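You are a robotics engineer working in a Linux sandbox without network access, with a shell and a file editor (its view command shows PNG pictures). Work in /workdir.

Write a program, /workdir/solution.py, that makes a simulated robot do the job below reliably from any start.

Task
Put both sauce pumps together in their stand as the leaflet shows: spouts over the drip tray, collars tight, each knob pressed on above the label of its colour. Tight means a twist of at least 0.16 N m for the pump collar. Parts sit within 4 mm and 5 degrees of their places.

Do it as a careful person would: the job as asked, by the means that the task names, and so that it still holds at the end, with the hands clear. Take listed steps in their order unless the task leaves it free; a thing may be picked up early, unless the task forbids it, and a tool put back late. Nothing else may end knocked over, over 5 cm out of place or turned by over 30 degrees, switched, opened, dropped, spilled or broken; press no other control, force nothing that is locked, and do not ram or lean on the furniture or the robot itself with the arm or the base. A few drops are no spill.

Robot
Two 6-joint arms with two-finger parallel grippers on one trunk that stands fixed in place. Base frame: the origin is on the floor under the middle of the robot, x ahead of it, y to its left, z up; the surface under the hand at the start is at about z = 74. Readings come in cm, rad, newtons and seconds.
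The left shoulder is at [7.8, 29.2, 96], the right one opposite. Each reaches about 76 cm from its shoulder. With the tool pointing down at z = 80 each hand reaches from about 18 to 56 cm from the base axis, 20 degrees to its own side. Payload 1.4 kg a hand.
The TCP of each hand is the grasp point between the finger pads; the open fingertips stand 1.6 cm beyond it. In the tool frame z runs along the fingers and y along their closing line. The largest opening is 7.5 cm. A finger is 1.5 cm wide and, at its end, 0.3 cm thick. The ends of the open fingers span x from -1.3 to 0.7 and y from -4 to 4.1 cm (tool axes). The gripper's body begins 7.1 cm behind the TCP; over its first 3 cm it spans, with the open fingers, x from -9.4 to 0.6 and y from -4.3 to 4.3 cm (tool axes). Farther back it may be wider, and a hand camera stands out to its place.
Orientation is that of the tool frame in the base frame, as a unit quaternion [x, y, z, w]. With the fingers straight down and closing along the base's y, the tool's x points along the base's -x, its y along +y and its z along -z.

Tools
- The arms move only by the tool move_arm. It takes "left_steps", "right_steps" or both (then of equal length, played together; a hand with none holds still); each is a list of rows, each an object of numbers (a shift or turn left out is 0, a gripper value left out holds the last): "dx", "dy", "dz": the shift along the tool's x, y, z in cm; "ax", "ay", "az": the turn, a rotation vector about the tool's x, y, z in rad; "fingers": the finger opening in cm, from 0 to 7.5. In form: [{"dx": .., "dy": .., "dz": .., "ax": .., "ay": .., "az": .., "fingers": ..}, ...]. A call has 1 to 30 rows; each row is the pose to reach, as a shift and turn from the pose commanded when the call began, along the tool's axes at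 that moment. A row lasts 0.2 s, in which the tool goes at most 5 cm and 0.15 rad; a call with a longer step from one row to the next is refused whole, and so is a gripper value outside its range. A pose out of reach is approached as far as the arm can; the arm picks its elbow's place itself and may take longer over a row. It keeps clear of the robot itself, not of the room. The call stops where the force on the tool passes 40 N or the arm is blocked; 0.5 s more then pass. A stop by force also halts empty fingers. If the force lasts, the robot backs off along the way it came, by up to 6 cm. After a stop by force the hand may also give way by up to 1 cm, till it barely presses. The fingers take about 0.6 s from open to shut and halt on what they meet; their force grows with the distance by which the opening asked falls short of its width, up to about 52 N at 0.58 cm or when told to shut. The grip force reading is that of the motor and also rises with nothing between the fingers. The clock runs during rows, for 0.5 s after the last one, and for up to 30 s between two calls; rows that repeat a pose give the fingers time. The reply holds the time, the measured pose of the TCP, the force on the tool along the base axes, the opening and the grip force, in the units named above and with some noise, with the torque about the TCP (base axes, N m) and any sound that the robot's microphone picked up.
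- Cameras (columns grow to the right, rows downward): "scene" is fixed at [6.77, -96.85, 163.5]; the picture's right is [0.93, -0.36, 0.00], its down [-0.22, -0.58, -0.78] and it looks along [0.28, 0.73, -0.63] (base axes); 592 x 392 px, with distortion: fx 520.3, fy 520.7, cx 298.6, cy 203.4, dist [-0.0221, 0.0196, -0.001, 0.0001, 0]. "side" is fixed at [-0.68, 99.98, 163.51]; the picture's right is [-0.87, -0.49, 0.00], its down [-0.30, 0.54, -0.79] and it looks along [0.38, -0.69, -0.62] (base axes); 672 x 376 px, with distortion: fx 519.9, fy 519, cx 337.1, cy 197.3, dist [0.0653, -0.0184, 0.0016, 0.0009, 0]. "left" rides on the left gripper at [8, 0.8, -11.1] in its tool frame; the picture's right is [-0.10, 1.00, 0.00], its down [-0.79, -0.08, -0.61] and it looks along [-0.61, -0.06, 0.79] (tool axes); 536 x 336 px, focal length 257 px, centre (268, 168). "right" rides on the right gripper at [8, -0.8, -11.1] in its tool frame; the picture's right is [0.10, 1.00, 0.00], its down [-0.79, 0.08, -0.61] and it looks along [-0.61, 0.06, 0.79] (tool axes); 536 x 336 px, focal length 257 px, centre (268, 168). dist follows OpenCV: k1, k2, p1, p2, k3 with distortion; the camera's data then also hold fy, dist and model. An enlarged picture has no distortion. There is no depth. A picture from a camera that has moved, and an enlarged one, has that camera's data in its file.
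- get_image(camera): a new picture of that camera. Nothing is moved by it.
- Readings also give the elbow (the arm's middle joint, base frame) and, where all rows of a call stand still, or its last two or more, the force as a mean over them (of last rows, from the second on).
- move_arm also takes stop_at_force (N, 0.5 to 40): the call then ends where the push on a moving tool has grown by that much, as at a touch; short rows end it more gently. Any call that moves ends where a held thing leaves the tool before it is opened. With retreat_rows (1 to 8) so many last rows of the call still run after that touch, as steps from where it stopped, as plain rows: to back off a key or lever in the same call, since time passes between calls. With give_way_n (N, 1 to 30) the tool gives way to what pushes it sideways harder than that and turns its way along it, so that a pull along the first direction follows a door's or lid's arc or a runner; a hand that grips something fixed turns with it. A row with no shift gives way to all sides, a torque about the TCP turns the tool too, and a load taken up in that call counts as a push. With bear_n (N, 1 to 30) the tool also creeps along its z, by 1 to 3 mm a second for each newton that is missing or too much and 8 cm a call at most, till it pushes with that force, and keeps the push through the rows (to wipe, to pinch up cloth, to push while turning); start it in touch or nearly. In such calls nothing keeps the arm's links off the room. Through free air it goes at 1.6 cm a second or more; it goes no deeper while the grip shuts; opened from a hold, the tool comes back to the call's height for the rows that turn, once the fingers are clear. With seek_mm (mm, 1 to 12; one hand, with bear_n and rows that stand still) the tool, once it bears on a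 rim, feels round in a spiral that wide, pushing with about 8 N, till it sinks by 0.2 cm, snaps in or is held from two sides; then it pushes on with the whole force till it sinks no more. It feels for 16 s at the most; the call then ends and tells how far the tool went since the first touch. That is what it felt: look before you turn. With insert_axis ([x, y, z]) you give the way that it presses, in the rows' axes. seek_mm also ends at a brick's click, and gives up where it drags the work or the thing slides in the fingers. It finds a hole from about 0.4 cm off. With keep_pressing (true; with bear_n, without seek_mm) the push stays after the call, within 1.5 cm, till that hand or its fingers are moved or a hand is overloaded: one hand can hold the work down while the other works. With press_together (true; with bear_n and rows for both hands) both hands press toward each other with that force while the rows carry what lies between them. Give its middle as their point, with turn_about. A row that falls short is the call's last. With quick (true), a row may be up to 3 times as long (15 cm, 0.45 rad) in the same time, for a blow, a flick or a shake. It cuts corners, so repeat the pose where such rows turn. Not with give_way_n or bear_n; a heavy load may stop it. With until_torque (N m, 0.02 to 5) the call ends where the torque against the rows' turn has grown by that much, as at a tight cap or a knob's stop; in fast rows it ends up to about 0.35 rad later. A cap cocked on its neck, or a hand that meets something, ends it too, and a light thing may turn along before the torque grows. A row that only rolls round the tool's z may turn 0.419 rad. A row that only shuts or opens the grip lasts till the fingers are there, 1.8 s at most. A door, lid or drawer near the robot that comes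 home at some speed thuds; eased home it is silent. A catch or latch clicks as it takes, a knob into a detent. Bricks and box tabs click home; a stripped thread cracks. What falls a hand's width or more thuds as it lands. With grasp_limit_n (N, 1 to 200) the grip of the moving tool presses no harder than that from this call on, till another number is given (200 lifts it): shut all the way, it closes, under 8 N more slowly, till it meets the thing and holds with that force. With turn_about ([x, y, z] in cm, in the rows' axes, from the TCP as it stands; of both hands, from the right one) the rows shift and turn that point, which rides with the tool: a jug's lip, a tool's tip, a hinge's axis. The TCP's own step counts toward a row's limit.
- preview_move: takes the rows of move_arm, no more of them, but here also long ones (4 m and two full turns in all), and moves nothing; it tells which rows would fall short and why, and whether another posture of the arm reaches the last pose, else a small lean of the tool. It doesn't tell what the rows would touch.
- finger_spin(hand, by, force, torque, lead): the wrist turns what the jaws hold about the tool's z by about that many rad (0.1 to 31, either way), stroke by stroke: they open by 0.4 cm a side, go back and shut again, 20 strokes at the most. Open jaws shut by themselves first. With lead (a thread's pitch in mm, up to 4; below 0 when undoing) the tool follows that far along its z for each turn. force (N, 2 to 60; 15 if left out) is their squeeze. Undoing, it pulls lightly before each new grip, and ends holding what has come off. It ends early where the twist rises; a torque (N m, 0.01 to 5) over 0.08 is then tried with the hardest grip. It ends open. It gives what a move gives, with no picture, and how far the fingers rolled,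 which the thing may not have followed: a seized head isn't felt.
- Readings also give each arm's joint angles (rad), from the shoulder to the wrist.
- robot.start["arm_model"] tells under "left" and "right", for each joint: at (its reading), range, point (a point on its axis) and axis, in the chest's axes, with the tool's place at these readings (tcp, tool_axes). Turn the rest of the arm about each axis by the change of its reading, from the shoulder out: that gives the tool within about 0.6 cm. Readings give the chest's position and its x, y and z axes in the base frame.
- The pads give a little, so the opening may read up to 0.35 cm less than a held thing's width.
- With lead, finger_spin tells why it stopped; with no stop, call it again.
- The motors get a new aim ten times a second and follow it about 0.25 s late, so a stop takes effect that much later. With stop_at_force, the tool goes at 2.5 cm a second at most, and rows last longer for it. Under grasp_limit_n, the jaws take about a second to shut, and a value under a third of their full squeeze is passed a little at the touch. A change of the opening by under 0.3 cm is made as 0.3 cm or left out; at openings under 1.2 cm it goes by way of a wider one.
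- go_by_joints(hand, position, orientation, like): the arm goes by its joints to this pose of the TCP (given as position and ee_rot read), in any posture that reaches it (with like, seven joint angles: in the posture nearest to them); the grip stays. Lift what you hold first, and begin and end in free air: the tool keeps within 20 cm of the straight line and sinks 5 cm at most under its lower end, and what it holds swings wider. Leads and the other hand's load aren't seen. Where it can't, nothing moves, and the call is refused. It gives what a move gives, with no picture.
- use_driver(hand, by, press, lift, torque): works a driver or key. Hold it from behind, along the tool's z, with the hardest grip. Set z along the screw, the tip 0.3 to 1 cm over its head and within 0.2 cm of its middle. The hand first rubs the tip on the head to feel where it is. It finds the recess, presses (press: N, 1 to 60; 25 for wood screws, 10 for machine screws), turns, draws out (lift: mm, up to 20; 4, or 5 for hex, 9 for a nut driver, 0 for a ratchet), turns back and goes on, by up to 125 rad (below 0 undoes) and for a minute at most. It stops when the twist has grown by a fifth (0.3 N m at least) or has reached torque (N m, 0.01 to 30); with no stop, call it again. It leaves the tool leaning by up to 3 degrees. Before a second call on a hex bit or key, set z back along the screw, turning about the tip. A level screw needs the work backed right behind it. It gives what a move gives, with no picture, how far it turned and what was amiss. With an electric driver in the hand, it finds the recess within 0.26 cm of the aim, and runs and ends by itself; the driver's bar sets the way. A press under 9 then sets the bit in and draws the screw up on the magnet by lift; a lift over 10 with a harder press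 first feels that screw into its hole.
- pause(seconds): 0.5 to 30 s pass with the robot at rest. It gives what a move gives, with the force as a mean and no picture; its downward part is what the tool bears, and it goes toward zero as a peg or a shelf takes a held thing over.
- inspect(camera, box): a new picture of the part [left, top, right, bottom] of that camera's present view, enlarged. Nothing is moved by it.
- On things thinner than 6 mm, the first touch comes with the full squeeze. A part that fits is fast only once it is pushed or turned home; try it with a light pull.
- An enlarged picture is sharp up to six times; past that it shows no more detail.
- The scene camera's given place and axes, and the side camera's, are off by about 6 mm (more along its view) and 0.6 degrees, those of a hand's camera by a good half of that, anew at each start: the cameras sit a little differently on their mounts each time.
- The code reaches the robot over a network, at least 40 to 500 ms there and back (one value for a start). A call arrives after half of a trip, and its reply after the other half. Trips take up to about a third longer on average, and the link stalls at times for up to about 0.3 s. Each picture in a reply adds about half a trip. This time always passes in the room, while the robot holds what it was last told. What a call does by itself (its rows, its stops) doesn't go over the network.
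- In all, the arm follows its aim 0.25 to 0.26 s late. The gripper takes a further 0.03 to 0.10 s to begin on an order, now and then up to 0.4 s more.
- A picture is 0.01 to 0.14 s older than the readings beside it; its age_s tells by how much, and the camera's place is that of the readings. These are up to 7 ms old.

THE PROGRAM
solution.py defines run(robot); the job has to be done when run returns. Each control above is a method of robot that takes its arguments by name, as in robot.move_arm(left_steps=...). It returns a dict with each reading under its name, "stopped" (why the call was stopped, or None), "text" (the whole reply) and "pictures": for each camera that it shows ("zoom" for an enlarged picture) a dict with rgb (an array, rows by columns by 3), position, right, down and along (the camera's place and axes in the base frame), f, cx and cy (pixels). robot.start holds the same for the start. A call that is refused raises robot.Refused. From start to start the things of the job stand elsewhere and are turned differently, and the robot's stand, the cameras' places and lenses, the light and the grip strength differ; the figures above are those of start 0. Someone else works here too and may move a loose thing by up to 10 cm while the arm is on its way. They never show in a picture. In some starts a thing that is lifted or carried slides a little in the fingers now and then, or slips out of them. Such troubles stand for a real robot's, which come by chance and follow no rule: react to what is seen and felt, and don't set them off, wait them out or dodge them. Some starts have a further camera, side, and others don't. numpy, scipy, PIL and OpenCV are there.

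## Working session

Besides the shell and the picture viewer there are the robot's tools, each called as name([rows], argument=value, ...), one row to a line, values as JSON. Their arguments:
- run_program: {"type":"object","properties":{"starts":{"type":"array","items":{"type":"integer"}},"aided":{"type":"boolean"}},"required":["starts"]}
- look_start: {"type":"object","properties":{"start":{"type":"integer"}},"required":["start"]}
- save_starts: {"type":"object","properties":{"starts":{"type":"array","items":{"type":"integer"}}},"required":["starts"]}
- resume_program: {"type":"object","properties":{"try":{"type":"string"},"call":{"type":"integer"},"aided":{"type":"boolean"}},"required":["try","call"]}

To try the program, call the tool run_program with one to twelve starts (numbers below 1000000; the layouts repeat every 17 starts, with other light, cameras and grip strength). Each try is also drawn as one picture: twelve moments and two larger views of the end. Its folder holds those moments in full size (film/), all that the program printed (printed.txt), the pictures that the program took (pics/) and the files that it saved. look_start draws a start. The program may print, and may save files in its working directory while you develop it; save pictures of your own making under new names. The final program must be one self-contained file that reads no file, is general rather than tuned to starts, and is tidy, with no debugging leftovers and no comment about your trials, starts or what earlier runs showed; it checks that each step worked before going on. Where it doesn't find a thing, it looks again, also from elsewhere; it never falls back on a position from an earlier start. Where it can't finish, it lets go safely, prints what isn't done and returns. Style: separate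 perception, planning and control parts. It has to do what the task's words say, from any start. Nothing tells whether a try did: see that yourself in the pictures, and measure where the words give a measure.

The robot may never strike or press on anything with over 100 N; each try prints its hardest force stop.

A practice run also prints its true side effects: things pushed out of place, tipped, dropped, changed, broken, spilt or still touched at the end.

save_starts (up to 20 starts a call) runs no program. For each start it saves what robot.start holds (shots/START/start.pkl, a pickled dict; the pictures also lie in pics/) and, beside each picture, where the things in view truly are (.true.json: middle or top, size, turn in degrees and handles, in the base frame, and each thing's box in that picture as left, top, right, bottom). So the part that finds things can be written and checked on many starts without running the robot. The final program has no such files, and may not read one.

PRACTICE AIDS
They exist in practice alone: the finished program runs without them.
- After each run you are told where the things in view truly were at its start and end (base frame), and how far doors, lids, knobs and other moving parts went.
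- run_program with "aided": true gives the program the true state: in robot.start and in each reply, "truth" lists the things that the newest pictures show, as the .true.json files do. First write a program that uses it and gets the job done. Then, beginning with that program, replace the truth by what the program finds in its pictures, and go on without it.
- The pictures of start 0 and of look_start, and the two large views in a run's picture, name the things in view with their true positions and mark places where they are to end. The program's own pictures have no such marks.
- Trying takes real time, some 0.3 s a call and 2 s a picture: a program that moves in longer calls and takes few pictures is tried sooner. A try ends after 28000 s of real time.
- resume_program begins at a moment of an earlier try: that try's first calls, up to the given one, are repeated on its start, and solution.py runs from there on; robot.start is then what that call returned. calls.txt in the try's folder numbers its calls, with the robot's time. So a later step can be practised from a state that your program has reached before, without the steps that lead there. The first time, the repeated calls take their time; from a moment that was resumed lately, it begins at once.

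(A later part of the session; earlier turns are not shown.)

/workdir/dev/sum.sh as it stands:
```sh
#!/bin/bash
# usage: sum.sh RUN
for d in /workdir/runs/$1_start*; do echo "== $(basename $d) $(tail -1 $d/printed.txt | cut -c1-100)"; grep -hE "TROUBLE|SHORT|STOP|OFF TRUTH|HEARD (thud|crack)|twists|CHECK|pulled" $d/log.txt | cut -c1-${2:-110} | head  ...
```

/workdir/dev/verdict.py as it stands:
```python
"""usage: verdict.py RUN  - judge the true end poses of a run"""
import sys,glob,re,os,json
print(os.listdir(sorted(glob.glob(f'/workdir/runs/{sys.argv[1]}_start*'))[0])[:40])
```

run_program(starts=[80,81,82,83,84,85,86,87,88,89,90,91], aided=true)

```text
start 80: the program ran to its end; ended at 2047 s after 946 calls; force stops 0; side effects: none; picture: runs/038_start80/film.png
truly, at the start (base frame, cm): sauce jar middle [67.3, 12.8, 78.0], turned -106.0 degrees; pump lid middle [67.4, 29.0, 76.8], turned -71.0 degrees; pump barrel middle [54.0, 12.9, 79.0], turned -15.0 degrees; pump plunger middle [45.5, 26.2, 81.1], turned -90.0 degrees; sauce jar middle [68.6, -22.3, 78.0], turned 178.0 degrees; pump lid middle [61.9, -36.0, 76.8], turned -94.0 degrees; pump barrel middle [37.9, 23.0, 79.0], turned 103.0 degrees; pump plunger middle [45.5, 15.2, 81.1], turned -90.0 degrees; drip tray middle [41.1, -10.9, 74.9], turned 89.0 degrees; pump collar middle [56.3, -24.0, 75.4], turned -158.0 degrees; red pump knob middle [36.2, -34.8, 75.5], turned 135.0 degrees; pump collar middle [46.0, -26.8, 75.4], turned 23.0 degrees; yellow pump knob middle [47.3, -35.8, 75.5], turned -103.0 degrees; pizza box right lid wing middle [40.9, 64.7, 74.1], turned to 0.0 degrees (shut 90.0, open 0.0); pizza box lid flap middle [51.5, 53.9, 74.1], turned to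 0.0 degrees (shut 90.0, open 0.0); herb dip pot middle [54.5, 42.5, 75.1], turned -80.0 degrees
truly, at the end (base frame, cm): sauce jar middle [61.6, 1.9, 78.4], turned -92.0 degrees; pump lid middle [59.7, 1.8, 84.5], turned -90.0 degrees; pump barrel middle [62.7, -8.8, 80.6], turned -54.0 degrees; pump plunger middle [62.9, 1.8, 82.9], turned -107.0 degrees; sauce jar middle [61.4, -8.7, 78.4], turned -91.0 degrees; pump lid middle [59.7, -8.8, 84.5], turned -90.0 degrees; pump barrel middle [62.8, 1.8, 80.6], turned 158.0 degrees; pump plunger middle [62.7, -8.8, 82.9], turned -120.0 degrees; drip tray middle [52.5, -3.4, 75.3], turned 90.0 degrees; pump collar middle [62.8, 1.7, 84.8], turned -136.0 degrees; red pump knob middle [62.9, 1.8, 89.9], turned -126.0 degrees; pump collar middle [62.7, -8.8, 84.8], turned 41.0 degrees; yellow pump knob middle [62.7, -8.8, 89.9], turned -75.0 degrees; herb dip pot middle [54.5, 42.5, 75.1], turned -80.0 degrees; pizza box lid flap middle [51.5, 53.9, 74.1], turned to 0.0 degrees (shut 90.0, open 0.0); pizza box right lid wing middle [40.9, 64.7, 74.1], turned to 0.0 degrees (shut 90.0, open 0.0)
truly, parts that move: pizza box right lid wing turns from 90 (shut) to 0 (open) degrees: 0 at the start, 0 to 0 on the way, 0 at the end; pizza box lid flap turns from 90 (shut) to 0 (open) degrees: 0 at the start, 0 to 0 on the way, 0 at the end
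DONE 946 1040 71

start 81: the program ran to its end; ended at 788 s after 392 calls; force stops 0; side effects: none; picture: runs/038_start81/film.png
truly, at the start (base frame, cm): sauce jar middle [50.5, 28.2, 78.0], turned 3.0 degrees; pump lid middle [67.2, 34.3, 76.8], turned 19.0 degrees; pump barrel middle [36.6, 41.3, 79.0], turned 23.0 degrees; pump plunger middle [40.5, 36.2, 81.1], turned -90.0 degrees; sauce jar middle [58.3, -11.9, 78.0], turned -177.0 degrees; pump lid middle [57.7, -27.6, 76.8], turned -87.0 degrees; pump barrel middle [32.2, 20.9, 79.0], turned -38.0 degrees; pump plunger middle [40.5, 25.2, 81.1], turned -90.0 degrees; drip tray middle [37.2, 2.7, 74.9], turned 77.0 degrees; pump collar middle [35.9, -16.6, 75.4], turned 124.0 degrees; red pump knob middle [44.5, -20.6, 75.5], turned 88.0 degrees; pump collar middle [65.9, -2.1, 75.4], turned 90.0 degrees; yellow pump knob middle [31.1, -28.4, 75.5], turned 116.0 degrees; herb dip pot middle [49.5, 52.5, 75.1], turned -80.0 degrees
truly, at the end (base frame, cm): sauce jar middle [56.6, 11.6, 78.4], turned -90.0 degrees; pump lid middle [54.8, 11.5, 84.5], turned -90.0 degrees; pump barrel middle [57.9, 11.6, 80.6], turned -20.0 degrees; pump plunger middle [57.9, 11.6, 82.9], turned -120.0 degrees; sauce jar middle [56.7, 1.2, 78.4], turned -90.0 degrees; pump lid middle [54.7, 1.2, 84.5], turned -90.0 degrees; pump barrel middle [57.8, 1.2, 80.6], turned 30.0 degrees; pump plunger middle [57.8, 1.3, 82.9], turned -99.0 degrees; drip tray middle [47.5, 6.4, 75.3], turned 90.0 degrees; pump collar middle [35.9, -16.6, 75.4], turned 124.0 degrees; red pump knob middle [44.5, -20.6, 75.5], turned 88.0 degrees; pump collar middle [65.9, -2.1, 75.4], turned 90.0 degrees; yellow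 pump knob middle [31.1, -28.4, 75.5], turned 116.0 degrees; herb dip pot middle [49.5, 52.5, 75.1], turned -80.0 degrees; pizza box lid flap middle [46.5, 63.9, 74.1], turned to 0.0 degrees (shut 90.0, open 0.0)
truly, parts that move: pizza box lid flap turns from 90 (shut) to 0 (open) degrees: 0 at the start, 0 to 0 on the way, 0 at the end
392 TROUBLE there is no free way for the hand
392 TROUBLE there is no free way for the hand
392 TROUBLE there is no free way for the hand
392 TROUBLE there is no free way for the hand
392 TROUBLE there is no free way for the hand
392 TROUBLE there is no free way for the hand
392 TROUBLE there is no free way for the hand
392 TROUBLE there is no free way for the hand
392 TROUBLE there is no free way for the hand
392 TROUBLE there is no free way for the hand
Stopped: there is no free way for the hand. Not done: the collars, the knobs.

start 82: the program ran to its end; ended at 1714 s after 944 calls; force stops 0; side effects: none; picture: runs/038_start82/film.png
truly, at the start (base frame, cm): sauce jar middle [60.9, 10.0, 78.0], turned -9.0 degrees; pump lid middle [64.7, 22.9, 76.8], turned -91.0 degrees; pump barrel middle [52.9, 24.7, 79.0], turned -43.0 degrees; pump plunger middle [45.5, 21.2, 81.1], turned -90.0 degrees; sauce jar middle [60.7, -25.7, 78.0], turned -87.0 degrees; pump lid middle [66.7, -42.7, 76.8], turned 3.0 degrees; pump barrel middle [51.2, 10.2, 79.0], turned 37.0 degrees; pump plunger middle [45.5, 10.2, 81.1], turned -90.0 degrees; drip tray middle [37.2, -5.6, 74.9], turned 71.0 degrees; pump collar middle [40.2, -20.4, 75.4], turned 24.0 degrees; red pump knob middle [47.8, -19.1, 75.5], turned 29.0 degrees; pump collar middle [46.0, -31.5, 75.4], turned -143.0 degrees; yellow pump knob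 middle [56.0, -41.7, 75.5], turned -106.0 degrees; pizza box right lid wing middle [40.9, 59.7, 74.1], turned to 0.0 degrees (shut 90.0, open 0.0); pizza box lid flap middle [51.5, 48.9, 74.1], turned to 0.0 degrees (shut 90.0, open 0.0); herb dip pot middle [54.5, 37.5, 75.1], turned -80.0 degrees
truly, at the end (base frame, cm): sauce jar middle [61.4, -3.2, 78.4], turned -92.0 degrees; pump lid middle [59.6, -3.3, 84.5], turned -90.0 degrees; pump barrel middle [62.7, -3.2, 80.6], turned -6.0 degrees; pump plunger middle [62.6, -3.2, 82.9], turned -118.0 degrees; sauce jar middle [61.5, -13.8, 78.4], turned -92.0 degrees; pump lid middle [59.7, -13.7, 84.5], turned -90.0 degrees; pump barrel middle [62.7, -13.7, 80.6], turned -35.0 degrees; pump plunger middle [62.7, -13.7, 82.9], turned -120.0 degrees; drip tray middle [52.7, -8.5, 75.3], turned 90.0 degrees; pump collar middle [62.7, -3.3, 84.8], turned -7.0 degrees; red pump knob middle [62.6, -3.2, 89.9], turned 40.0 degrees; pump collar middle [62.8, -13.7, 84.8], turned -119.0 degrees; yellow pump knob middle [62.7, -13.7, 89.9], turned -78.0 degrees; herb dip pot middle [54.5, 37.5, 75.1], turned -80.0 degrees; pizza box lid flap middle [51.5, 48.9, 74.1], turned to 0.0 degrees (shut 90.0, open 0.0); pizza box right lid wing middle [40.9, 59.7, 74.1], turned to 0.0 degrees (shut 90.0, open 0.0)
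truly, parts that move: pizza box right lid wing turns from 90 (shut) to 0 (open) degrees: 0 at the start, 0 to 0 on the way, 0 at the end; pizza box lid flap turns from 90 (shut) to 0 (open) degrees: 0 at the start, 0 to 0 on the way, 0 at the end
DONE 944 954 80

start 83: the program ran to its end; ended at 1983 s after 896 calls; force stops 0; side effects: none; picture: runs/038_start83/film.png
truly, at the start (base frame, cm): sauce jar middle [37.1, 22.9, 78.0], turned 90.0 degrees; pump lid middle [67.4, 34.5, 76.8], turned -168.0 degrees; pump barrel middle [57.6, 29.8, 79.0], turned -15.0 degrees; pump plunger middle [45.5, 36.2, 81.1], turned -90.0 degrees; sauce jar middle [65.5, -10.5, 78.0], turned -64.0 degrees; pump lid middle [68.3, -27.9, 76.8], turned 44.0 degrees; pump barrel middle [54.9, 22.7, 79.0], turned -7.0 degrees; pump plunger middle [45.5, 25.2, 81.1], turned -90.0 degrees; drip tray middle [40.3, -1.5, 74.9], turned -121.0 degrees; pump collar middle [47.3, -17.5, 75.4], turned 50.0 degrees; red pump knob middle [37.8, -25.1, 75.5], turned -157.0 degrees; pump collar middle [50.0, -28.9, 75.4], turned 101.0 degrees; yellow pump knob middle [38.2, -34.1, 75.5], turned 18.0 degrees
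truly, at the end (base frame, cm): sauce jar middle [61.4, 11.8, 78.4], turned 88.0 degrees; pump lid middle [59.5, 11.8, 84.5], turned -90.0 degrees; pump barrel middle [62.5, 11.8, 80.6], turned -31.0 degrees; pump plunger middle [62.4, 11.8, 82.9], turned -117.0 degrees; sauce jar middle [61.4, 1.2, 78.4], turned -91.0 degrees; pump lid middle [59.6, 1.3, 84.5], turned -90.0 degrees; pump barrel middle [62.6, 1.3, 80.6], turned -40.0 degrees; pump plunger middle [62.6, 1.3, 82.9], turned -94.0 degrees; drip tray middle [52.6, 6.5, 75.3], turned -90.0 degrees; pump collar middle [62.5, 11.8, 84.8], turned 82.0 degrees; red pump knob middle [62.4, 11.8, 89.9], turned -120.0 degrees; pump collar middle [62.7, 1.3, 84.8], turned 123.0 degrees; yellow pump knob middle [62.6, 1.3, 89.9], turned 119.0 degrees; herb dip pot middle [54.5, 52.5, 75.1], turned -80.0 degrees
truly, parts that move: pizza box lid flap turns from 90 (shut) to 0 (open) degrees: 0 at the start, 0 to 0 on the way, 0 at the end
DONE 896 990 66

start 84: the program ran to its end; ended at 1713 s after 853 calls; force stops 0; side effects: none; picture: runs/038_start84/film.png
truly, at the start (base frame, cm): sauce jar middle [52.1, 19.0, 78.0], turned 62.0 degrees; pump lid middle [60.7, 34.3, 76.8], turned -110.0 degrees; pump barrel middle [31.5, 34.0, 79.0], turned -109.0 degrees; pump plunger middle [40.5, 31.2, 81.1], turned -90.0 degrees; sauce jar middle [62.8, -13.8, 78.0], turned -85.0 degrees; pump lid middle [67.7, -29.5, 76.8], turned 31.0 degrees; pump barrel middle [30.6, 19.2, 79.0], turned 113.0 degrees; pump plunger middle [40.5, 20.2, 81.1], turned -90.0 degrees; drip tray middle [36.0, 5.5, 74.9], turned -68.0 degrees; pump collar middle [33.7, -18.2, 75.4], turned -45.0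 degrees; red pump knob middle [52.6, -23.8, 75.5], turned -118.0 degrees; pump collar middle [42.4, -32.4, 75.4], turned -44.0 degrees; yellow pump knob middle [33.6, -31.6, 75.5], turned 16.0 degrees; herb dip pot middle [49.5, 47.5, 75.1], turned -80.0 degrees; pizza box lid flap middle [46.5, 58.9, 74.1], turned to 0.0 degrees (shut 90.0, open 0.0); pizza box right lid wing middle [35.9, 69.7, 74.1], turned to 0.0 degrees (shut 90.0, open 0.0)
truly, at the end (base frame, cm): sauce jar middle [56.5, 6.8, 78.4], turned 88.0 degrees; pump lid middle [54.6, 6.9, 84.5], turned -90.0 degrees; pump barrel middle [57.6, 6.9, 80.6], turned 161.0 degrees; pump plunger middle [57.5, 6.9, 82.9], turned -107.0 degrees; sauce jar middle [56.4, -3.8, 78.4], turned -91.0 degrees; pump lid middle [54.5, -3.7, 84.5], turned -90.0 degrees; pump barrel middle [57.5, -3.7, 80.6], turned 70.0 degrees; pump plunger middle [57.6, -3.7, 82.9], turned -113.0 degrees; drip tray middle [47.7, 1.5, 75.3], turned -90.0 degrees; pump collar middle [57.6, 6.9, 84.8], turned -5.0 degrees; red pump knob middle [57.6, 6.9, 89.9], turned -88.0 degrees; pump collar middle [57.6, -3.7, 84.8], turned -14.0 degrees; yellow pump knob middle [57.6, -3.7, 89.9], turned 95.0 degrees; herb dip pot middle [49.5, 47.5, 75.1], turned -80.0 degrees; pizza box lid flap middle [46.5, 58.9, 74.1], turned to 0.0 degrees (shut 90.0, open 0.0); chilli dip pot middle [60.5, 47.5, 75.1], turned -105.0 degrees
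truly, parts that move: pizza box lid flap turns from 90 (shut) to 0 (open) degrees: 0 at the start, 0 to 0 on the way, 0 at the end; pizza box right lid wing turns from 90 (shut) to 0 (open) degrees: 0 at the start, 0 to 0 on the way, 0 at the end
DONE 853 868 69

start 85: the program ran to its end; ended at 1659 s after 785 calls; force stops 0; side effects: none; picture: runs/038_start85/film.png
truly, at the start (base frame, cm): sauce jar middle [51.1, 17.2, 78.0], turned -96.0 degrees; pump lid middle [58.8, 34.0, 76.8], turned -5.0 degrees; pump barrel middle [38.3, 44.0, 79.0], turned -165.0 degrees; pump plunger middle [40.5, 31.2, 81.1], turned -90.0 degrees; sauce jar middle [50.1, -18.0, 78.0], turned -85.0 degrees; pump lid middle [69.8, -31.9, 76.8], turned 120.0 degrees; pump barrel middle [33.7, 26.4, 79.0], turned -94.0 degrees; pump plunger middle [40.5, 20.2, 81.1], turned -90.0 degrees; drip tray middle [35.2, 4.0, 74.9], turned -96.0 degrees; pump collar middle [39.3, -21.9, 75.4], turned 99.0 degrees; red pump knob middle [40.6, -28.7, 75.5], turned -77.0 degrees; pump collar middle [34.8, -14.4, 75.4], turned 107.0 degrees; yellow pump knob middle [32.8, -31.2, 75.5], turned -146.0 degrees; herb dip pot middle [49.5, 47.5, 75.1], turned -80.0 degrees; pizza box lid flap middle [46.5, 58.9, 74.1], turned to 0.0 degrees (shut 90.0, open 0.0); pizza box right lid wing middle [35.9, 69.7, 74.1], turned to 0.0 degrees (shut 90.0, open 0.0)
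truly, at the end (base frame, cm): sauce jar middle [56.6, 6.8, 78.4], turned -92.0 degrees; pump lid middle [54.8, 6.8, 84.5], turned -90.0 degrees; pump barrel middle [57.9, 6.9, 80.6], turned 157.0 degrees; pump plunger middle [57.9, 6.9, 82.9], turned -106.0 degrees; sauce jar middle [56.5, -3.8, 78.4], turned -92.0 degrees; pump lid middle [54.6, -3.8, 84.5], turned -90.0 degrees; pump barrel middle [57.8, -3.7, 80.6], turned -168.0 degrees; pump plunger middle [57.8, -3.7, 82.9], turned -113.0 degrees; drip tray middle [47.5, 1.5, 75.3], turned -90.0 degrees; pump collar middle [57.7, -3.8, 84.8], turned 160.0 degrees; red pump knob middle [57.9, 6.9, 89.9], turned -86.0 degrees; pump collar middle [57.8, 6.8, 84.8], turned 147.0 degrees; yellow pump knob middle [57.8, -3.7, 89.9], turned -46.0 degrees; herb dip pot middle [49.5, 47.5, 75.1], turned -80.0 degrees; pizza box lid flap middle [46.5, 58.9, 74.1], turned to 0.0 degrees (shut 90.0, open 0.0); chilli dip pot middle [60.5, 47.5, 75.1], turned -105.0 degrees
truly, parts that move: pizza box lid flap turns from 90 (shut) to 0 (open) degrees: 0 at the start, 0 to 0 on the way, 0 at the end; pizza box right lid wing turns from 90 (shut) to 0 (open) degrees: 0 at the start, 0 to 0 on the way, 0 at the end
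DONE 785 847 64

start 86: the program ran to its end; ended at 1951 s after 912 calls; force stops 0; side effects: none; picture: runs/038_start86/film.png
truly, at the start (base frame, cm): sauce jar middle [56.3, 25.2, 78.0], turned -85.0 degrees; pump lid middle [62.9, 39.1, 76.8], turned -109.0 degrees; pump barrel middle [47.3, 39.7, 79.0], turned 33.0 degrees; pump plunger middle [40.5, 36.2, 81.1], turned -90.0 degrees; sauce jar middle [60.5, -11.0, 78.0], turned 83.0 degrees; pump lid middle [56.7, -29.0, 76.8], turned 41.0 degrees; pump barrel middle [46.7, 2.1, 79.4], turned -30.0 degrees; pump plunger middle [40.5, 25.2, 81.1], turned -90.0 degrees; drip tray middle [37.7, 2.4, 74.9], turned -89.0 degrees; pump collar middle [30.5, 13.0, 75.4], turned 169.0 degrees; red pump knob middle [48.8, -16.0, 75.5], turned 156.0 degrees; pump collar middle [35.7, -21.5, 75.4], turned -90.0 degrees; yellow pump knob middle [42.3, -11.4, 75.5], turned -21.0 degrees; herb dip pot middle [49.5, 52.5, 75.1], turned -80.0 degrees
truly, at the end (base frame, cm): sauce jar middle [56.5, 11.8, 78.4], turned -92.0 degrees; pump lid middle [54.5, 11.8, 84.5], turned -90.0 degrees; pump barrel middle [57.6, 11.8, 80.6], turned 53.0 degrees; pump plunger middle [57.6, 11.8, 82.9], turned -124.0 degrees; sauce jar middle [56.4, 1.2, 78.4], turned 88.0 degrees; pump lid middle [54.5, 1.2, 84.5], turned -90.0 degrees; pump barrel middle [57.6, 1.3, 80.6], turned -47.0 degrees; pump plunger middle [57.7, 1.2, 82.9], turned -100.0 degrees; drip tray middle [47.6, 6.5, 75.3], turned -90.0 degrees; pump collar middle [57.6, 11.8, 84.8], turned -125.0 degrees; red pump knob middle [57.6, 11.8, 89.9], turned -173.0 degrees; pump collar middle [57.6, 1.3, 84.8], turned -144.0 degrees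; yellow pump knob middle [57.7, 1.2, 89.9], turned -1.0 degrees; herb dip pot middle [49.5, 52.5, 75.1], turned -80.0 degrees; pizza box lid flap middle [46.5, 63.9, 74.1], turned to 0.0 degrees (shut 90.0, open 0.0); chilli dip pot middle [60.5, 52.5, 75.1], turned -105.0 degrees
truly, parts that move: pizza box lid flap turns from 90 (shut) to 0 (open) degrees: 0 at the start, 0 to 0 on the way, 0 at the end
DONE 912 975 75

start 87: the program ran to its end; ended at 41 s after 37 calls; force stops 0; side effects: none; picture: runs/038_start87/film.png
truly, at the start (base frame, cm): sauce jar middle [47.0, 26.0, 78.0], turned -82.0 degrees; pump lid middle [49.3, 38.3, 76.8], turned -86.0 degrees; pump barrel middle [27.8, 24.7, 79.0], turned 152.0 degrees; pump plunger middle [35.5, 36.2, 81.1], turned -90.0 degrees; sauce jar middle [54.6, -14.5, 78.0], turned 92.0 degrees; pump lid middle [54.4, -26.3, 76.8], turned -86.0 degrees; pump barrel middle [59.2, 14.9, 79.0], turned -55.0 degrees; pump plunger middle [35.5, 25.2, 81.1], turned -90.0 degrees; drip tray middle [29.2, 7.3, 74.9], turned 91.0 degrees; pump collar middle [41.9, -8.5, 75.4], turned 173.0 degrees; red pump knob middle [31.5, -22.2, 75.5], turned 101.0 degrees; pump collar middle [26.9, -12.8, 75.4], turned 34.0 degrees; yellow pump knob middle [39.7, -24.1, 75.5], turned -123.0 degrees; herb dip pot middle [44.5, 52.5, 75.1], turned -80.0 degrees; chilli dip pot middle [55.5, 52.5, 75.1], turned -105.0 degrees
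truly, at the end (base frame, cm): sauce jar middle [47.0, 26.0, 78.0], turned -82.0 degrees; pump lid middle [49.3, 38.3, 76.8], turned -86.0 degrees; pump barrel middle [27.8, 24.7, 79.0], turned 152.0 degrees; pump plunger middle [35.5, 36.2, 81.1], turned -90.0 degrees; sauce jar middle [54.6, -14.5, 78.0], turned 92.0 degrees; pump lid middle [54.4, -26.3, 76.8], turned -86.0 degrees; pump barrel middle [59.2, 14.9, 79.0], turned -55.0 degrees; pump plunger middle [35.5, 25.2, 81.1], turned -90.0 degrees; drip tray middle [29.2, 7.3, 74.9], turned 91.0 degrees; pump collar middle [41.9, -8.5, 75.4], turned 173.0 degrees; red pump knob middle [31.5, -22.2, 75.5], turned 101.0 degrees; pump collar middle [26.9, -12.8, 75.4], turned 34.0 degrees; yellow pump knob middle [39.7, -24.1, 75.5], turned -123.0 degrees; herb dip pot middle [44.5, 52.5, 75.1], turned -80.0 degrees; chilli dip pot middle [55.5, 52.5, 75.1], turned -105.0 degrees; pizza box lid flap middle [41.5, 63.9, 74.1], turned to 0.0 degrees (shut 90.0, open 0.0)
truly, parts that move: pizza box lid flap turns from 90 (shut) to 0 (open) degrees: 0 at the start, 0 to 0 on the way, 0 at the end
37 TROUBLE the tray can't be reached
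37 TROUBLE the tray can't be reached
37 TROUBLE the tray can't be reached
37 TROUBLE the tray can't be reached
37 TROUBLE the tray can't be reached
37 TROUBLE the tray can't be reached
37 TROUBLE the tray can't be reached
37 TROUBLE the tray can't be reached
37 TROUBLE the tray can't be reached
37 TROUBLE the tray can't be reached
Stopped: the tray can't be reached. Not done: the drip tray, the jars, the lids, the barrels, the plungers, the collars, the knobs.

start 88: the program ran to its end; ended at 1809 s after 908 calls; force stops 0; side effects: none; picture: runs/038_start88/film.png
truly, at the start (base frame, cm): sauce jar middle [52.1, 19.7, 78.0], turned 19.0 degrees; pump lid middle [63.0, 34.9, 76.8], turned -79.0 degrees; pump barrel middle [26.5, 27.2, 79.0], turned 37.0 degrees; pump plunger middle [35.5, 31.2, 81.1], turned -90.0 degrees; sauce jar middle [57.4, -17.5, 78.0], turned -67.0 degrees; pump lid middle [51.8, -32.5, 76.8], turned -110.0 degrees; pump barrel middle [53.2, -0.9, 79.4], turned 124.0 degrees; pump plunger middle [35.5, 20.2, 81.1], turned -90.0 degrees; drip tray middle [35.6, -13.3, 74.9], turned 103.0 degrees; pump collar middle [44.9, -19.6, 75.4], turned -168.0 degrees; red pump knob middle [38.8, -28.4, 75.5], turned 175.0 degrees; pump collar middle [25.1, -16.3, 75.4], turned 123.0 degrees; yellow pump knob middle [29.0, -34.7, 75.5], turned -84.0 degrees
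truly, at the end (base frame, cm): sauce jar middle [51.5, 6.9, 78.4], turned -92.0 degrees; pump lid middle [49.6, 6.8, 84.5], turned -90.0 degrees; pump barrel middle [52.7, 6.9, 80.6], turned 87.0 degrees; pump plunger middle [52.7, 6.9, 82.9], turned -112.0 degrees; sauce jar middle [51.5, -3.7, 78.4], turned -92.0 degrees; pump lid middle [49.6, -3.7, 84.5], turned -90.0 degrees; pump barrel middle [52.7, -3.7, 80.6], turned 122.0 degrees; pump plunger middle [52.7, -3.7, 82.9], turned -146.0 degrees; drip tray middle [42.6, 1.5, 75.3], turned 90.0 degrees; pump collar middle [52.7, -3.7, 84.8], turned -148.0 degrees; red pump knob middle [52.7, 6.9, 89.9], turned -108.0 degrees; pump collar middle [52.7, 6.8, 84.8], turned -180.0 degrees; yellow pump knob middle [52.7, -3.7, 89.9], turned -114.0 degrees; herb dip pot middle [44.5, 47.5, 75.1], turned -80.0 degrees; pizza box lid flap middle [41.5, 58.9, 74.1], turned to 0.0 degrees (shut 90.0, open 0.0); chilli dip pot middle [55.5, 47.5, 75.1], turned -105.0 degrees
truly, parts that move: pizza box lid flap turns from 90 (shut) to 0 (open) degrees: 0 at the start, 0 to 0 on the way, 0 at the end
293 TROUBLE the arm was stopped on its way
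DONE 908 935 75

start 89: the program ran to its end; ended at 1843 s after 938 calls; force stops 0; side effects: none; picture: runs/038_start89/film.png
truly, at the start (base frame, cm): sauce jar middle [65.5, 18.2, 78.0], turned -6.0 degrees; pump lid middle [63.8, 33.2, 76.8], turned -81.0 degrees; pump barrel middle [44.8, 51.2, 79.0], turned -70.0 degrees; pump plunger middle [45.5, 31.2, 81.1], turned -90.0 degrees; sauce jar middle [61.1, -15.4, 78.0], turned 97.0 degrees; pump lid middle [75.8, -24.8, 76.8], turned -17.0 degrees; pump barrel middle [37.4, 21.6, 79.0], turned -131.0 degrees; pump plunger middle [45.5, 20.2, 81.1], turned -90.0 degrees; drip tray middle [43.0, 0.5, 74.9], turned 96.0 degrees; pump collar middle [36.9, -18.2, 75.4], turned 72.0 degrees; red pump knob middle [55.7, -25.5, 75.5], turned -54.0 degrees; pump collar middle [47.8, -25.3, 75.4], turned -8.0 degrees; yellow pump knob middle [36.1, -25.5, 75.5], turned 85.0 degrees; pizza box right lid wing middle [40.9, 69.7, 74.1], turned to 0.0 degrees (shut 90.0, open 0.0); herb dip pot middle [54.5, 47.5, 75.1], turned -80.0 degrees; pizza box lid flap middle [51.5, 58.9, 74.1], turned to 0.0 degrees (shut 90.0, open 0.0)
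truly, at the end (base frame, cm): sauce jar middle [61.4, 6.8, 78.4], turned -91.0 degrees; pump lid middle [59.4, 6.8, 84.5], turned -90.0 degrees; pump barrel middle [62.5, 6.8, 80.6], turned -130.0 degrees; pump plunger middle [62.4, 6.8, 82.9], turned -99.0 degrees; sauce jar middle [61.5, -3.8, 78.4], turned 88.0 degrees; pump lid middle [59.6, -3.8, 84.5], turned -90.0 degrees; pump barrel middle [62.7, -3.9, 80.6], turned -173.0 degrees; pump plunger middle [62.8, -3.8, 82.9], turned -111.0 degrees; drip tray middle [52.4, 1.6, 75.3], turned 90.0 degrees; pump collar middle [62.5, 6.8, 84.8], turned 113.0 degrees; red pump knob middle [62.4, 6.8, 89.9], turned -5.0 degrees; pump collar middle [62.7, -3.8, 84.8], turned -8.0 degrees; yellow pump knob middle [62.7, -3.9, 89.9], turned 56.0 degrees; herb dip pot middle [54.5, 47.5, 75.1], turned -80.0 degrees; pizza box lid flap middle [51.5, 58.9, 74.1], turned to 0.0 degrees (shut 90.0, open 0.0)
truly, parts that move: pizza box right lid wing turns from 90 (shut) to 0 (open) degrees: 0 at the start, 0 to 0 on the way, 0 at the end; pizza box lid flap turns from 90 (shut) to 0 (open) degrees: 0 at the start, 0 to 0 on the way, 0 at the end
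DONE 938 958 78

start 90: the program ran to its end; ended at 1853 s after 914 calls; force stops 0; side effects: none; picture: runs/038_start90/film.png
truly, at the start (base frame, cm): sauce jar middle [62.3, 16.5, 78.0], turned 85.0 degrees; pump lid middle [54.0, 33.1, 76.8], turned -32.0 degrees; pump barrel middle [32.1, 27.3, 79.0], turned 165.0 degrees; pump plunger middle [40.5, 31.2, 81.1], turned -90.0 degrees; sauce jar middle [54.1, -19.2, 78.0], turned -94.0 degrees; pump lid middle [62.1, -32.3, 76.8], turned -91.0 degrees; pump barrel middle [34.0, 33.0, 79.0], turned 175.0 degrees; pump plunger middle [40.5, 20.2, 81.1], turned -90.0 degrees; drip tray middle [40.7, -11.5, 74.9], turned -75.0 degrees; pump collar middle [44.5, -30.6, 75.4], turned 33.0 degrees; red pump knob middle [31.9, -31.1, 75.5], turned -86.0 degrees; pump collar middle [31.3, -16.5, 75.4], turned -6.0 degrees; yellow pump knob middle [33.1, 7.6, 75.5], turned 88.0 degrees; pizza box right lid wing middle [35.9, 69.7, 74.1], turned to 0.0 degrees (shut 90.0, open 0.0); pizza box lid flap middle [46.5, 58.9, 74.1], turned to 0.0 degrees (shut 90.0, open 0.0); herb dip pot middle [49.5, 47.5, 75.1], turned -80.0 degrees
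truly, at the end (base frame, cm): sauce jar middle [56.5, 6.9, 78.4], turned 89.0 degrees; pump lid middle [54.6, 6.9, 84.5], turned -90.0 degrees; pump barrel middle [57.6, -3.8, 80.6], turned 103.0 degrees; pump plunger middle [57.7, 7.0, 82.9], turned -116.0 degrees; sauce jar middle [56.4, -3.8, 78.4], turned -92.0 degrees; pump lid middle [54.5, -3.8, 84.5], turned -90.0 degrees; pump barrel middle [57.7, 7.0, 80.6], turned -172.0 degrees; pump plunger middle [57.6, -3.8, 82.9], turned -125.0 degrees; drip tray middle [47.6, 1.7, 75.3], turned -90.0 degrees; pump collar middle [57.6, -3.8, 84.8], turned 24.0 degrees; red pump knob middle [57.7, 7.0, 89.9], turned -106.0 degrees; pump collar middle [57.7, 6.9, 84.8], turned 34.0 degrees; yellow pump knob middle [57.6, -3.8, 89.9], turned 60.0 degrees; herb dip pot middle [49.5, 47.5, 75.1], turned -80.0 degrees; pizza box lid flap middle [46.5, 58.9, 74.1], turned to 0.0 degrees (shut 90.0, open 0.0); chilli dip pot middle [60.5, 47.5, 75.1], turned -105.0 degrees
truly, parts that move: pizza box right lid wing turns from 90 (shut) to 0 (open) degrees: 0 at the start, 0 to 0 on the way, 0 at the end; pizza box lid flap turns from 90 (shut) to 0 (open) degrees: 0 at the start, 0 to 0 on the way, 0 at the end
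DONE 914 983 75

start 91: the program ran to its end; ended at 2122 s after 1189 calls; force stops 0; side effects: none; picture: runs/038_start91/film.png
truly, at the start (base frame, cm): sauce jar middle [63.0, 6.9, 78.0], turned -59.0 degrees; pump lid middle [59.4, 22.0, 76.8], turned 89.0 degrees; pump barrel middle [46.9, -7.7, 79.0], turned 0.0 degrees; pump plunger middle [45.5, 16.2, 81.1], turned -90.0 degrees; sauce jar middle [62.1, -32.7, 78.0], turned -12.0 degrees; pump lid middle [79.6, -46.9, 76.8], turned 44.0 degrees; pump barrel middle [45.5, 31.2, 79.0], turned -56.0 degrees; pump plunger middle [45.5, 5.2, 81.1], turned -90.0 degrees; drip tray middle [38.8, -12.1, 74.9], turned -102.0 degrees; pump collar middle [49.0, -44.7, 75.4], turned -27.0 degrees; red pump knob middle [47.4, -34.3, 75.5], turned 99.0 degrees; pump collar middle [37.2, -36.2, 75.4], turned 68.0 degrees; yellow pump knob middle [48.1, -26.8, 75.5], turned 162.0 degrees; herb dip pot middle [54.5, 32.5, 75.1], turned -80.0 degrees
truly, at the end (base frame, cm): sauce jar middle [61.4, -8.2, 78.4], turned -92.0 degrees; pump lid middle [59.6, -8.2, 84.5], turned -90.0 degrees; pump barrel middle [62.6, -18.7, 80.6], turned -10.0 degrees; pump plunger middle [62.7, -8.2, 82.9], turned -118.0 degrees; sauce jar middle [61.5, -18.8, 78.4], turned 88.0 degrees; pump lid middle [59.5, -18.7, 84.5], turned -90.0 degrees; pump barrel middle [62.8, -8.2, 80.6], turned -118.0 degrees; pump plunger middle [62.6, -18.7, 82.9], turned -125.0 degrees; drip tray middle [52.5, -13.5, 75.3], turned -90.0 degrees; pump collar middle [62.6, -18.7, 84.8], turned 2.0 degrees; red pump knob middle [62.7, -8.2, 89.9], turned 127.0 degrees; pump collar middle [62.7, -8.2, 84.8], turned 147.0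 degrees; yellow pump knob middle [62.6, -18.7, 89.9], turned 140.0 degrees; pizza box right lid wing middle [40.9, 54.7, 74.1], turned to 0.0 degrees (shut 90.0, open 0.0); herb dip pot middle [54.5, 32.5, 75.1], turned -80.0 degrees; pizza box lid flap middle [51.5, 43.9, 74.1], turned to 0.0 degrees (shut 90.0, open 0.0)
truly, parts that move: pizza box right lid wing turns from 90 (shut) to 0 (open) degrees: 0 at the start, 0 to 0 on the way, 0 at the end; pizza box lid flap turns from 90 (shut) to 0 (open) degrees: 0 at the start, 0 to 0 on the way, 0 at the end
142 TROUBLE the tray does not go in
164 TROUBLE the barrel is not where it was
319 TROUBLE the tray is not where it was
DONE 1189 1189 134
```

```bash
cd /workdir && rm dev/verdict.py; dev/sum.sh 038 150 12 | grep -v CHECK | head -90
```

```text
== 038_start80 DONE 946 1040 71
[616]    twists [0.22 0.29 0.29 0.32 0.34] [0.04, 0.22, 0.21, 0.31, 0.26]
[783]    twists [0.08 0.36 0.4 ] [0.03, 0.4, 0.39]
== 038_start81 Stopped: there is no free way for the hand. Not done: the collars, the knobs.
[392] TROUBLE there is no free way for the hand
[392] TROUBLE there is no free way for the hand
[392] TROUBLE there is no free way for the hand
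[392] TROUBLE there is no free way for the hand
[392] TROUBLE there is no free way for the hand
[392] TROUBLE there is no free way for the hand
[392] TROUBLE there is no free way for the hand
[392] TROUBLE there is no free way for the hand
[392] TROUBLE there is no free way for the hand
[392] TROUBLE there is no free way for the hand
== 038_start82 DONE 944 954 80
[650]    twists [0.32 0.33] [0.24, 0.3]
[820]    twists [0.32 0.48] [0.26, 0.38]
== 038_start83 DONE 896 990 66
[545]    twists [0.34 0.45] [0.31, 0.37]
[740]    twists [0.14 0.23 0.23 0.21 0.21 0.24] [0.17, 0.14, 0.31, 0.31, 0.25, 0.25]
[760]    twists [0.13 0.41 0.43] [0.22, 0.43, 0.44]
== 038_start84 DONE 853 868 69
[579]    twists [0.11 0.32 0.4 ] [0.02, 0.42, 0.48]
[741]    twists [0.24 0.35 0.32] [0.18, 0.27, 0.38]
[827] OFF TRUTH knob [ 0.21 -0.31 -0.02] tilt 0 0
== 038_start85 DONE 785 847 64
[506]    twists [0.19 0.43 0.5 ] [0.12, 0.39, 0.49]
[662]    twists [0.26 0.38 0.41] [0.26, 0.41, 0.39]
== 038_start86 DONE 912 975 75
[45] OFF TRUTH barrel [0.06 0.57 0.31] tilt 0 0
[59] OFF TRUTH barrel [0.09 0.52 0.2 ] tilt 0 1
[616]    twists [0.07 0.38 0.45] [0.04, 0.4, 0.42]
[789]    twists [0.13 0.45 0.47] [0.06, 0.32, 0.39]
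== 038_start87 Stopped: the tray can't be reached. Not done: the drip tray, the jars, the lids, the barrels, the pl
[37] TROUBLE the tray can't be reached
[37] TROUBLE the tray can't be reached
[37] TROUBLE the tray can't be reached
[37] TROUBLE the tray can't be reached
[37] TROUBLE the tray can't be reached
[37] TROUBLE the tray can't be reached
[37] TROUBLE the tray can't be reached
[37] TROUBLE the tray can't be reached
[37] TROUBLE the tray can't be reached
[37] TROUBLE the tray can't be reached
== 038_start88 DONE 908 935 75
[292] SHORT [('left hand out of reach, approached as far as the arm can', "row 14 (row 14: the arm would meet the robot's body; short by 0.5 cm and 0.
[293] TROUBLE the arm was stopped on its way
[609]    twists [0.34 0.43] [0.27, 0.5]
[759]    twists [0.26 0.42 0.45] [0.24, 0.4, 0.49]
== 038_start89 DONE 938 958 78
[149] OFF TRUTH lid [-0.25 -0.27  0.01] tilt 0 0
[158]    pulled [-8.71  2.94  0.11] [-9.4   3.42  0.  ]
[168] OFF TRUTH lid [-0.28 -0.26  0.01] tilt 0 0
[231] OFF TRUTH lid [ 0.32 -0.24  0.02] tilt 0 0
[312] OFF TRUTH barrel [ 0.6   0.1  -0.04] tilt 0 0
[408] OFF TRUTH plunger [0.4  0.05 0.02] tilt 0 0
[587]    twists [0.29 0.45 0.42] [0.32, 0.41, 0.51]
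[760]    twists [0.11 0.41 0.46] [0.08, 0.45, 0.48]
[783] OFF TRUTH knob [-0.34  0.13  0.01] tilt 0 0
[803] OFF TRUTH knob [-0.17  0.36  0.03] tilt 0 0
[822] OFF TRUTH knob [-0.24 -0.23 -0.12] tilt 1 1
== 038_start90 DONE 914 983 75
[587]    twists [0.07 0.34 0.47] [0.09, 0.31, 0.43]
[785]    twists [0.28 0.44 0.45] [0.28, 0.45, 0.44]
== 038_start91 DONE 1189 1189 134
[142] TROUBLE the tray does not go in
[164] TROUBLE the barrel is not where it was
[319] TROUBLE the tray is not where it was
[455]    pulled [-9.19  3.02  0.07] [-9.4   3.42  0.  ]
[947]    twists [0.16 0.47 0.46] [0.17, 0.48, 0.54]
[1084]    twists [0.28 0.45 0.44] [0.29, 0.45, 0.47]
```

```bash
cd /workdir && cut -c1-170 runs/038_start87/log.txt | grep -v "^\[[0-9]*\]      v" | head -40; tail -32 runs/038_start81/log.txt | cut -c1-150 | grep -v TROUBLE
```

```text
[6]    FOUND stand [50.1  7.3 74. ] tilt 0 0.83 0.93 0.90
[7]    FOUND jar [ 53.6 -13.6  74. ] tilt 0 0.72 0.88 0.86
[8]    FOUND tray [27.8  7.6 74. ] tilt 0 0.85 0.81 0.82
[9]    FOUND lid [ 55.4 -25.3  74. ] tilt 0 0.90 0.84 0.74
[10]    FOUND knob [ 38.7 -23.5  74. ] tilt 0 1.01 0.80 0.91
[11]    FOUND collar [40.7 -7.9 74. ] tilt 0 0.95 0.87 0.91
[11]    no    collar [25.3 34.9 74. ] tilt 0 0.69 0.37 0.00
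[12]    FOUND barrel [26. 25. 74.] tilt 0 1.03 0.70 0.79
[13]    FOUND barrel [57.6 15.8 74. ] tilt 0 0.85 0.82 0.81
[15]    FOUND rack [33.6 33.9 74. ] tilt 0 0.73 0.71 0.72
[16]    FOUND jar [45.2 26.7 74. ] tilt 0 0.71 0.77 0.87
[17]    FOUND plunger [33.7 25.7 74.4] tilt 0 0.70 0.89 0.95
[18]    FOUND plunger [33.6 36.7 74.4] tilt 0 0.70 0.91 0.94
[21]    FOUND lid [49.8 39.  74. ] tilt 0 0.86 0.72 0.75
[28]    FOUND knob [ 30.8 -21.8  74. ] tilt 0 0.81 0.87 0.87
[29]    FOUND collar [ 26.1 -12.5  74. ] tilt 0 0.75 0.72 0.89
[37] SAVED explored
[37] TROUBLE the tray can't be reached
[37] TROUBLE the tray can't be reached
[37] TROUBLE the tray can't be reached
[37] TROUBLE the tray can't be reached
[37] TROUBLE the tray can't be reached
[37] TROUBLE the tray can't be reached
[37] TROUBLE the tray can't be reached
[37] TROUBLE the tray can't be reached
[37] TROUBLE the tray can't be reached
[37] TROUBLE the tray can't be reached
[37] Traceback (most recent call last):
  File "/workdir/dev/dbg.py", line 108, in main
    (then(job) if then else job.steps() if state else job.do()); print('DONE',R[0].n,round(time.time()-T0),round(time.process_time()))
                                                      ~~~~~~^^
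  File "/workdir/src/k_job.py", line 35, in do
    self.steps()
    ~~~~~~~~~~^^
  File "/workdir/src/k_job.py", line 45, in steps
    self.persist(self.fit, kind, side)
    ~~~~~~~~~~~~^^^^^^^^^^^^^^^^^^^^^^
  File "/workdir/src/k_job.py", line 68, in persist
    raise Trouble(reason)
i_control.Trouble: the tray can't be reached
[382]    down [0.19 0.03 3.14] 2.0
[383]    down [0.12 0.05 1.12] 2.0
[384]    down [ 0.25  0.12 -0.03] 1.3161644640963146
[391]      v140 scrile s0.86 u1.7  barr82/70/85 lid82/91/83 jar98/83 stan92/95
[391]      v141 scrile s0.92 u0.7  plun96/88/92
[391]      truth plunger [-0.12 -0.01 -0.  ] tilt 0 1
[391]    released [0.08 0.13 0.02] [ 0.23 -0.51 10.1 ]
[391] SAVED plunger1
[392] Traceback (most recent call last):
  File "/workdir/dev/dbg.py", line 108, in main
    (then(job) if then else job.steps() if state else job.do()); print('DONE',R[0].n,round(time.time()-T0),round(time.process_time()))
                                                      ~~~~~~^^
  File "/workdir/src/k_job.py", line 35, in do
    self.steps()
    ~~~~~~~~~~^^
  File "/workdir/src/k_job.py", line 45, in steps
    self.persist(self.fit, kind, side)
    ~~~~~~~~~~~~^^^^^^^^^^^^^^^^^^^^^^
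  File "/workdir/src/k_job.py", line 68, in persist
    raise Trouble(reason)
i_control.Trouble: there is no free way for the hand
```

```bash
cd /workdir && cat src/i_control.py
```

```text
from h_planning import *  # build:drop

# ---------------------------------------------------------------- control


class Trouble(Exception):
    """A step did not work as planned."""


class Arm:
    """Drives one soft arm so that its hand gets to true poses.

    The command is the wanted joint readings, plus a learnt bias against sag, plus the offset that makes the
    joints' springs give a wanted force. A small tremor keeps the joints from sticking.
    """

    STIFFNESS = np.array([80.0, 80.0, 80.0, 10.0, 10.0, 10.0])
    TREMOR = np.array([9, 21, -19, 21, 12, 12]) / 1000
    SLACK = np.array([1.2, 4.5, 1.5, 1.5, 1.2, 1.2]) / 1000
    MOST_BIAS = np.array([8, 20, 20, 40, 25, 12]) / 1000

    def __init__(self, world, hand):
        self.world, self.hand, self.kinematics = world, hand, hand.kinematics
        self.command, self.bias, self.lead = hand.q.copy(), np.zeros(6), np.zeros(6)
        self.reply = world.robot.start

    def send(self, commands, fingers=None, **options):
        """Play these joint commands, a row each. Returns whether all rows ran."""
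        for first in range(0, len(commands), 30):
            rows, start = [], inverse(self.kinematics.forward(self.command))
            for q in commands[first:first + 30]:
                step = start @ self.kinematics.forward(q)
                rows.append(dict(zip(("dx", "dy", "dz", "ax", "ay", "az"), map(float, [*step[:3, 3], *rotvec(step)]))))
                if fingers is not None:
                    rows[-1]["fingers"] = float(fingers)
            self.call(self.world.robot.move_arm, **{self.hand.name + "_steps": rows}, **options)
            if self.reply["stopped"] or any("out of reach" in key for key in self.reply):
                self.stay()
                return False
            self.command = q
        return True

    def call(self, control, **arguments):
        try:
            self.reply = control(**arguments)
        except self.world.robot.Refused as refusal:
            raise Trouble(f"a move was refused ({refusal})") from refusal
        self.world.read(self.reply)

    def stay(self):
        """After a move that ended early, make the command agree with where the arm is."""
        self.command, T = self.hand.q.copy(), self.hand.nominal
        if not self.reply["stopped"]:
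            self.call(self.world.robot.go_by_joints, hand=self.hand.name, position=T[:3, 3].tolist(),
                      orientation=Rotation.from_matrix(T[:3, :3]).as_quat().tolist(),
                      like=list(self.reply[self.hand.name + "_joint angles"]))

    def go(self, commands, fingers=None):
        if not self.send(commands, fingers):
            raise Trouble("the arm was stopped on its way")

    def paced(self, path, speed):
        """Commands along a joint path at up to speed (cm a row), easing in and out."""
        path = np.vstack([self.command, path])
        poses = [self.kinematics.forward(q) for q in path]
        lengths = np.array([max(d, 30 * a, 1e-6) for d, a in map(gap, poses, poses[1:])])
        along = np.concatenate([[0], np.cumsum(lengths)])
        s = np.linspace(0, 1, 2 + int(1.25 * along[-1] / speed))[1:]
        s = s - 0.25 * np.sin(2 * math.pi * s) / (2 * math.pi)
        return np.column_stack([np.interp(s * along[-1], along, column) for column in path.T])

    def offset_for(self, q, wrench, at):
        """The command offset with which the hand exerts wrench (N, N m) at the point at."""
        points, axes, _ = self.kinematics.joints_in_space(q)
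        return (np.cross(axes, at - points) @ wrench[:3] / 100 + axes @ wrench[3:]) / self.STIFFNESS

    def shiver(self, commands, strength=1.0):
        """The commands with the tremor laid over them; it dies away at the last one."""
        sizes = np.concatenate([[0.5], np.full(len(commands) - 1, 0.9), np.linspace(1, 0.3, 7), [0]])
        commands = np.vstack([commands] + [commands[-1]] * 8)
        return commands + (sizes * (-1.0) ** np.arange(len(sizes))[::-1])[:, None] * strength * self.TREMOR

    def error(self, goal, point):
        """How far a point (tool frame) is from where goal would have it, and the turn that is missing."""
        T = self.hand.T
        return apply(goal, point) - apply(T, point), rotvec(goal[:3, :3] @ T[:3, :3].T)

    def joints_for(self, goal):
        q = self.hand.joints_for(goal)
        if self.kinematics.margin(q) < 0:
            raise Trouble("a pose is out of reach")
        return q

    def travel(self, goal, held=None, fingers=None):
        path = plan_path(self.world, self.hand, goal, held)
        if path is None:
            raise Trouble("there is no free way for the hand")
        self.lean_towards(path[-1] - path[max(-4, -len(path))])
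        self.go(self.paced(np.array(path) + self.bias, 2.5 if held else 3.5), fingers)

    def lean_towards(self, change):
        self.lead = np.where(np.abs(change) > 0.0016, self.SLACK * np.sign(change), self.lead)

    def glide(self, goal, speed=0.5, fingers=None, tremor=1.0, wrench=None, at=None):
        """Go straight to the goal, slowly; with a wrench, exert it there on the point at."""
        path = straight_path(self.hand, self.hand.T, goal)
        if path is None:
            raise Trouble("a pose is out of reach")
        self.lean_towards(path[-1] - self.hand.q)
        offset = 0 if wrench is None else self.offset_for(path[-1], np.array(wrench, float), at)
        commands = self.paced(np.array(path) + self.bias + self.lead + offset, speed)
        self.go(self.shiver(commands, tremor) if np.any(tremor) else commands, fingers)

    def bear(self, goal, newtons, at):
        self.glide(goal, 0.3, wrench=(0, 0, -newtons, 0, 0, 0), at=at)

    def follow(self, poses):
        """Go briskly through these poses."""
        self.go(self.paced(np.array([self.joints_for(T) for T in poses]) + self.bias, 3.0))

    def sweep(self, poses, force):
        """Go through these poses, a row each, while the pads exert this force."""
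        path = np.array([self.joints_for(T) for T in poses])
        lead = self.SLACK * np.tanh(np.gradient(path, axis=0) / 0.003)
        offsets = [self.offset_for(q, np.append(force, (0, 0, 0)), apply(T, PAD)) for q, T in zip(path, poses)]
        self.lead = lead[-1]
        self.go(self.shiver(path + self.bias + lead + offsets)[[*range(len(path) - 1), -1]])

    def push(self, at, newtons):
        """Press down on the point at and ease off again; returns whether something was heard to snap."""
        rest = self.hand.q + self.bias
        offset = self.offset_for(self.hand.q, np.array([0, 0, -newtons, 0, 0, 0]), at)
        share = np.concatenate([np.linspace(0.15, 1, 12), np.ones(4), np.linspace(1, 0, 9)])
        self.send(rest + share[:, None] * offset + 0.5 * (share > 0)[:, None] * np.outer((-1.0) ** np.arange(len(share)), self.TREMOR))
        return any(sound in str(self.reply.get("heard")) for sound in ("snap", "click"))

    def wrench(self, at):
        """The force and torque that the joints' springs exert on the point at."""
        springs = np.array([self.offset_for(self.hand.q, axis, at) for axis in np.eye(6)]).T
        usual, friction = np.diag(np.square([4, 4, 5, 0.15, 0.15, 1.0])), np.diag(np.square([2, 4, 3, 3, 2, 2]) / 1e6)
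        stretch = self.command - self.bias - self.lead - self.hand.q
        return usual @ springs.T @ np.linalg.solve(springs @ usual @ springs.T + friction, stretch)

    def withdraw(self):
        """Stop pushing, open the fingers a little and lift them off whatever they are at."""
        hand = self.hand
        if hand.T[2, 3] < TABLE + 19:
            self.send(self.paced([hand.q + self.bias], 1.0))
            self.set_fingers(min(OPEN, hand.opening + 1.5))
            path = straight_path(hand, hand.T, shifted(hand.T, 5 * UP))
            if path is not None:
                self.send(self.paced(np.array(path) + self.bias, 1.0))

    def learn(self, goal, gain=0.5):
        step = gain * np.clip(self.joints_for(goal) - self.hand.q, -0.015, 0.015)
        self.bias = np.clip(self.bias + step, -self.MOST_BIAS, self.MOST_BIAS)

    def settle(self, goal, point=(0, 0, 0), within=0.08, rounds=6):
        """Move on in free air until the point (tool frame) is near its place. Returns what is left."""
        for k in range(rounds + 1):
            shift, turn = self.error(goal, point)
            miss = max(np.linalg.norm(shift * [1, 1, 0.4]), 5 * np.linalg.norm(turn))
            self.trace(k, shift, turn, miss)  # build:drop
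            if k > 1 and miss > 0.9:
                raise Trouble("something holds the hand back")
            if miss < within or k == rounds:
                return miss
            off = np.abs(self.joints_for(goal) - self.hand.q) / self.TREMOR
            self.glide(goal, tremor=np.clip(off / 0.12, 0.3, 1) if k else 1.0)
            self.learn(goal)

    def trace(self, *what):  # build:drop
        pass  # build:drop

    def set_fingers(self, opening, limit=200.0):
        self.send([self.command] * 3, opening, grasp_limit_n=limit)
```

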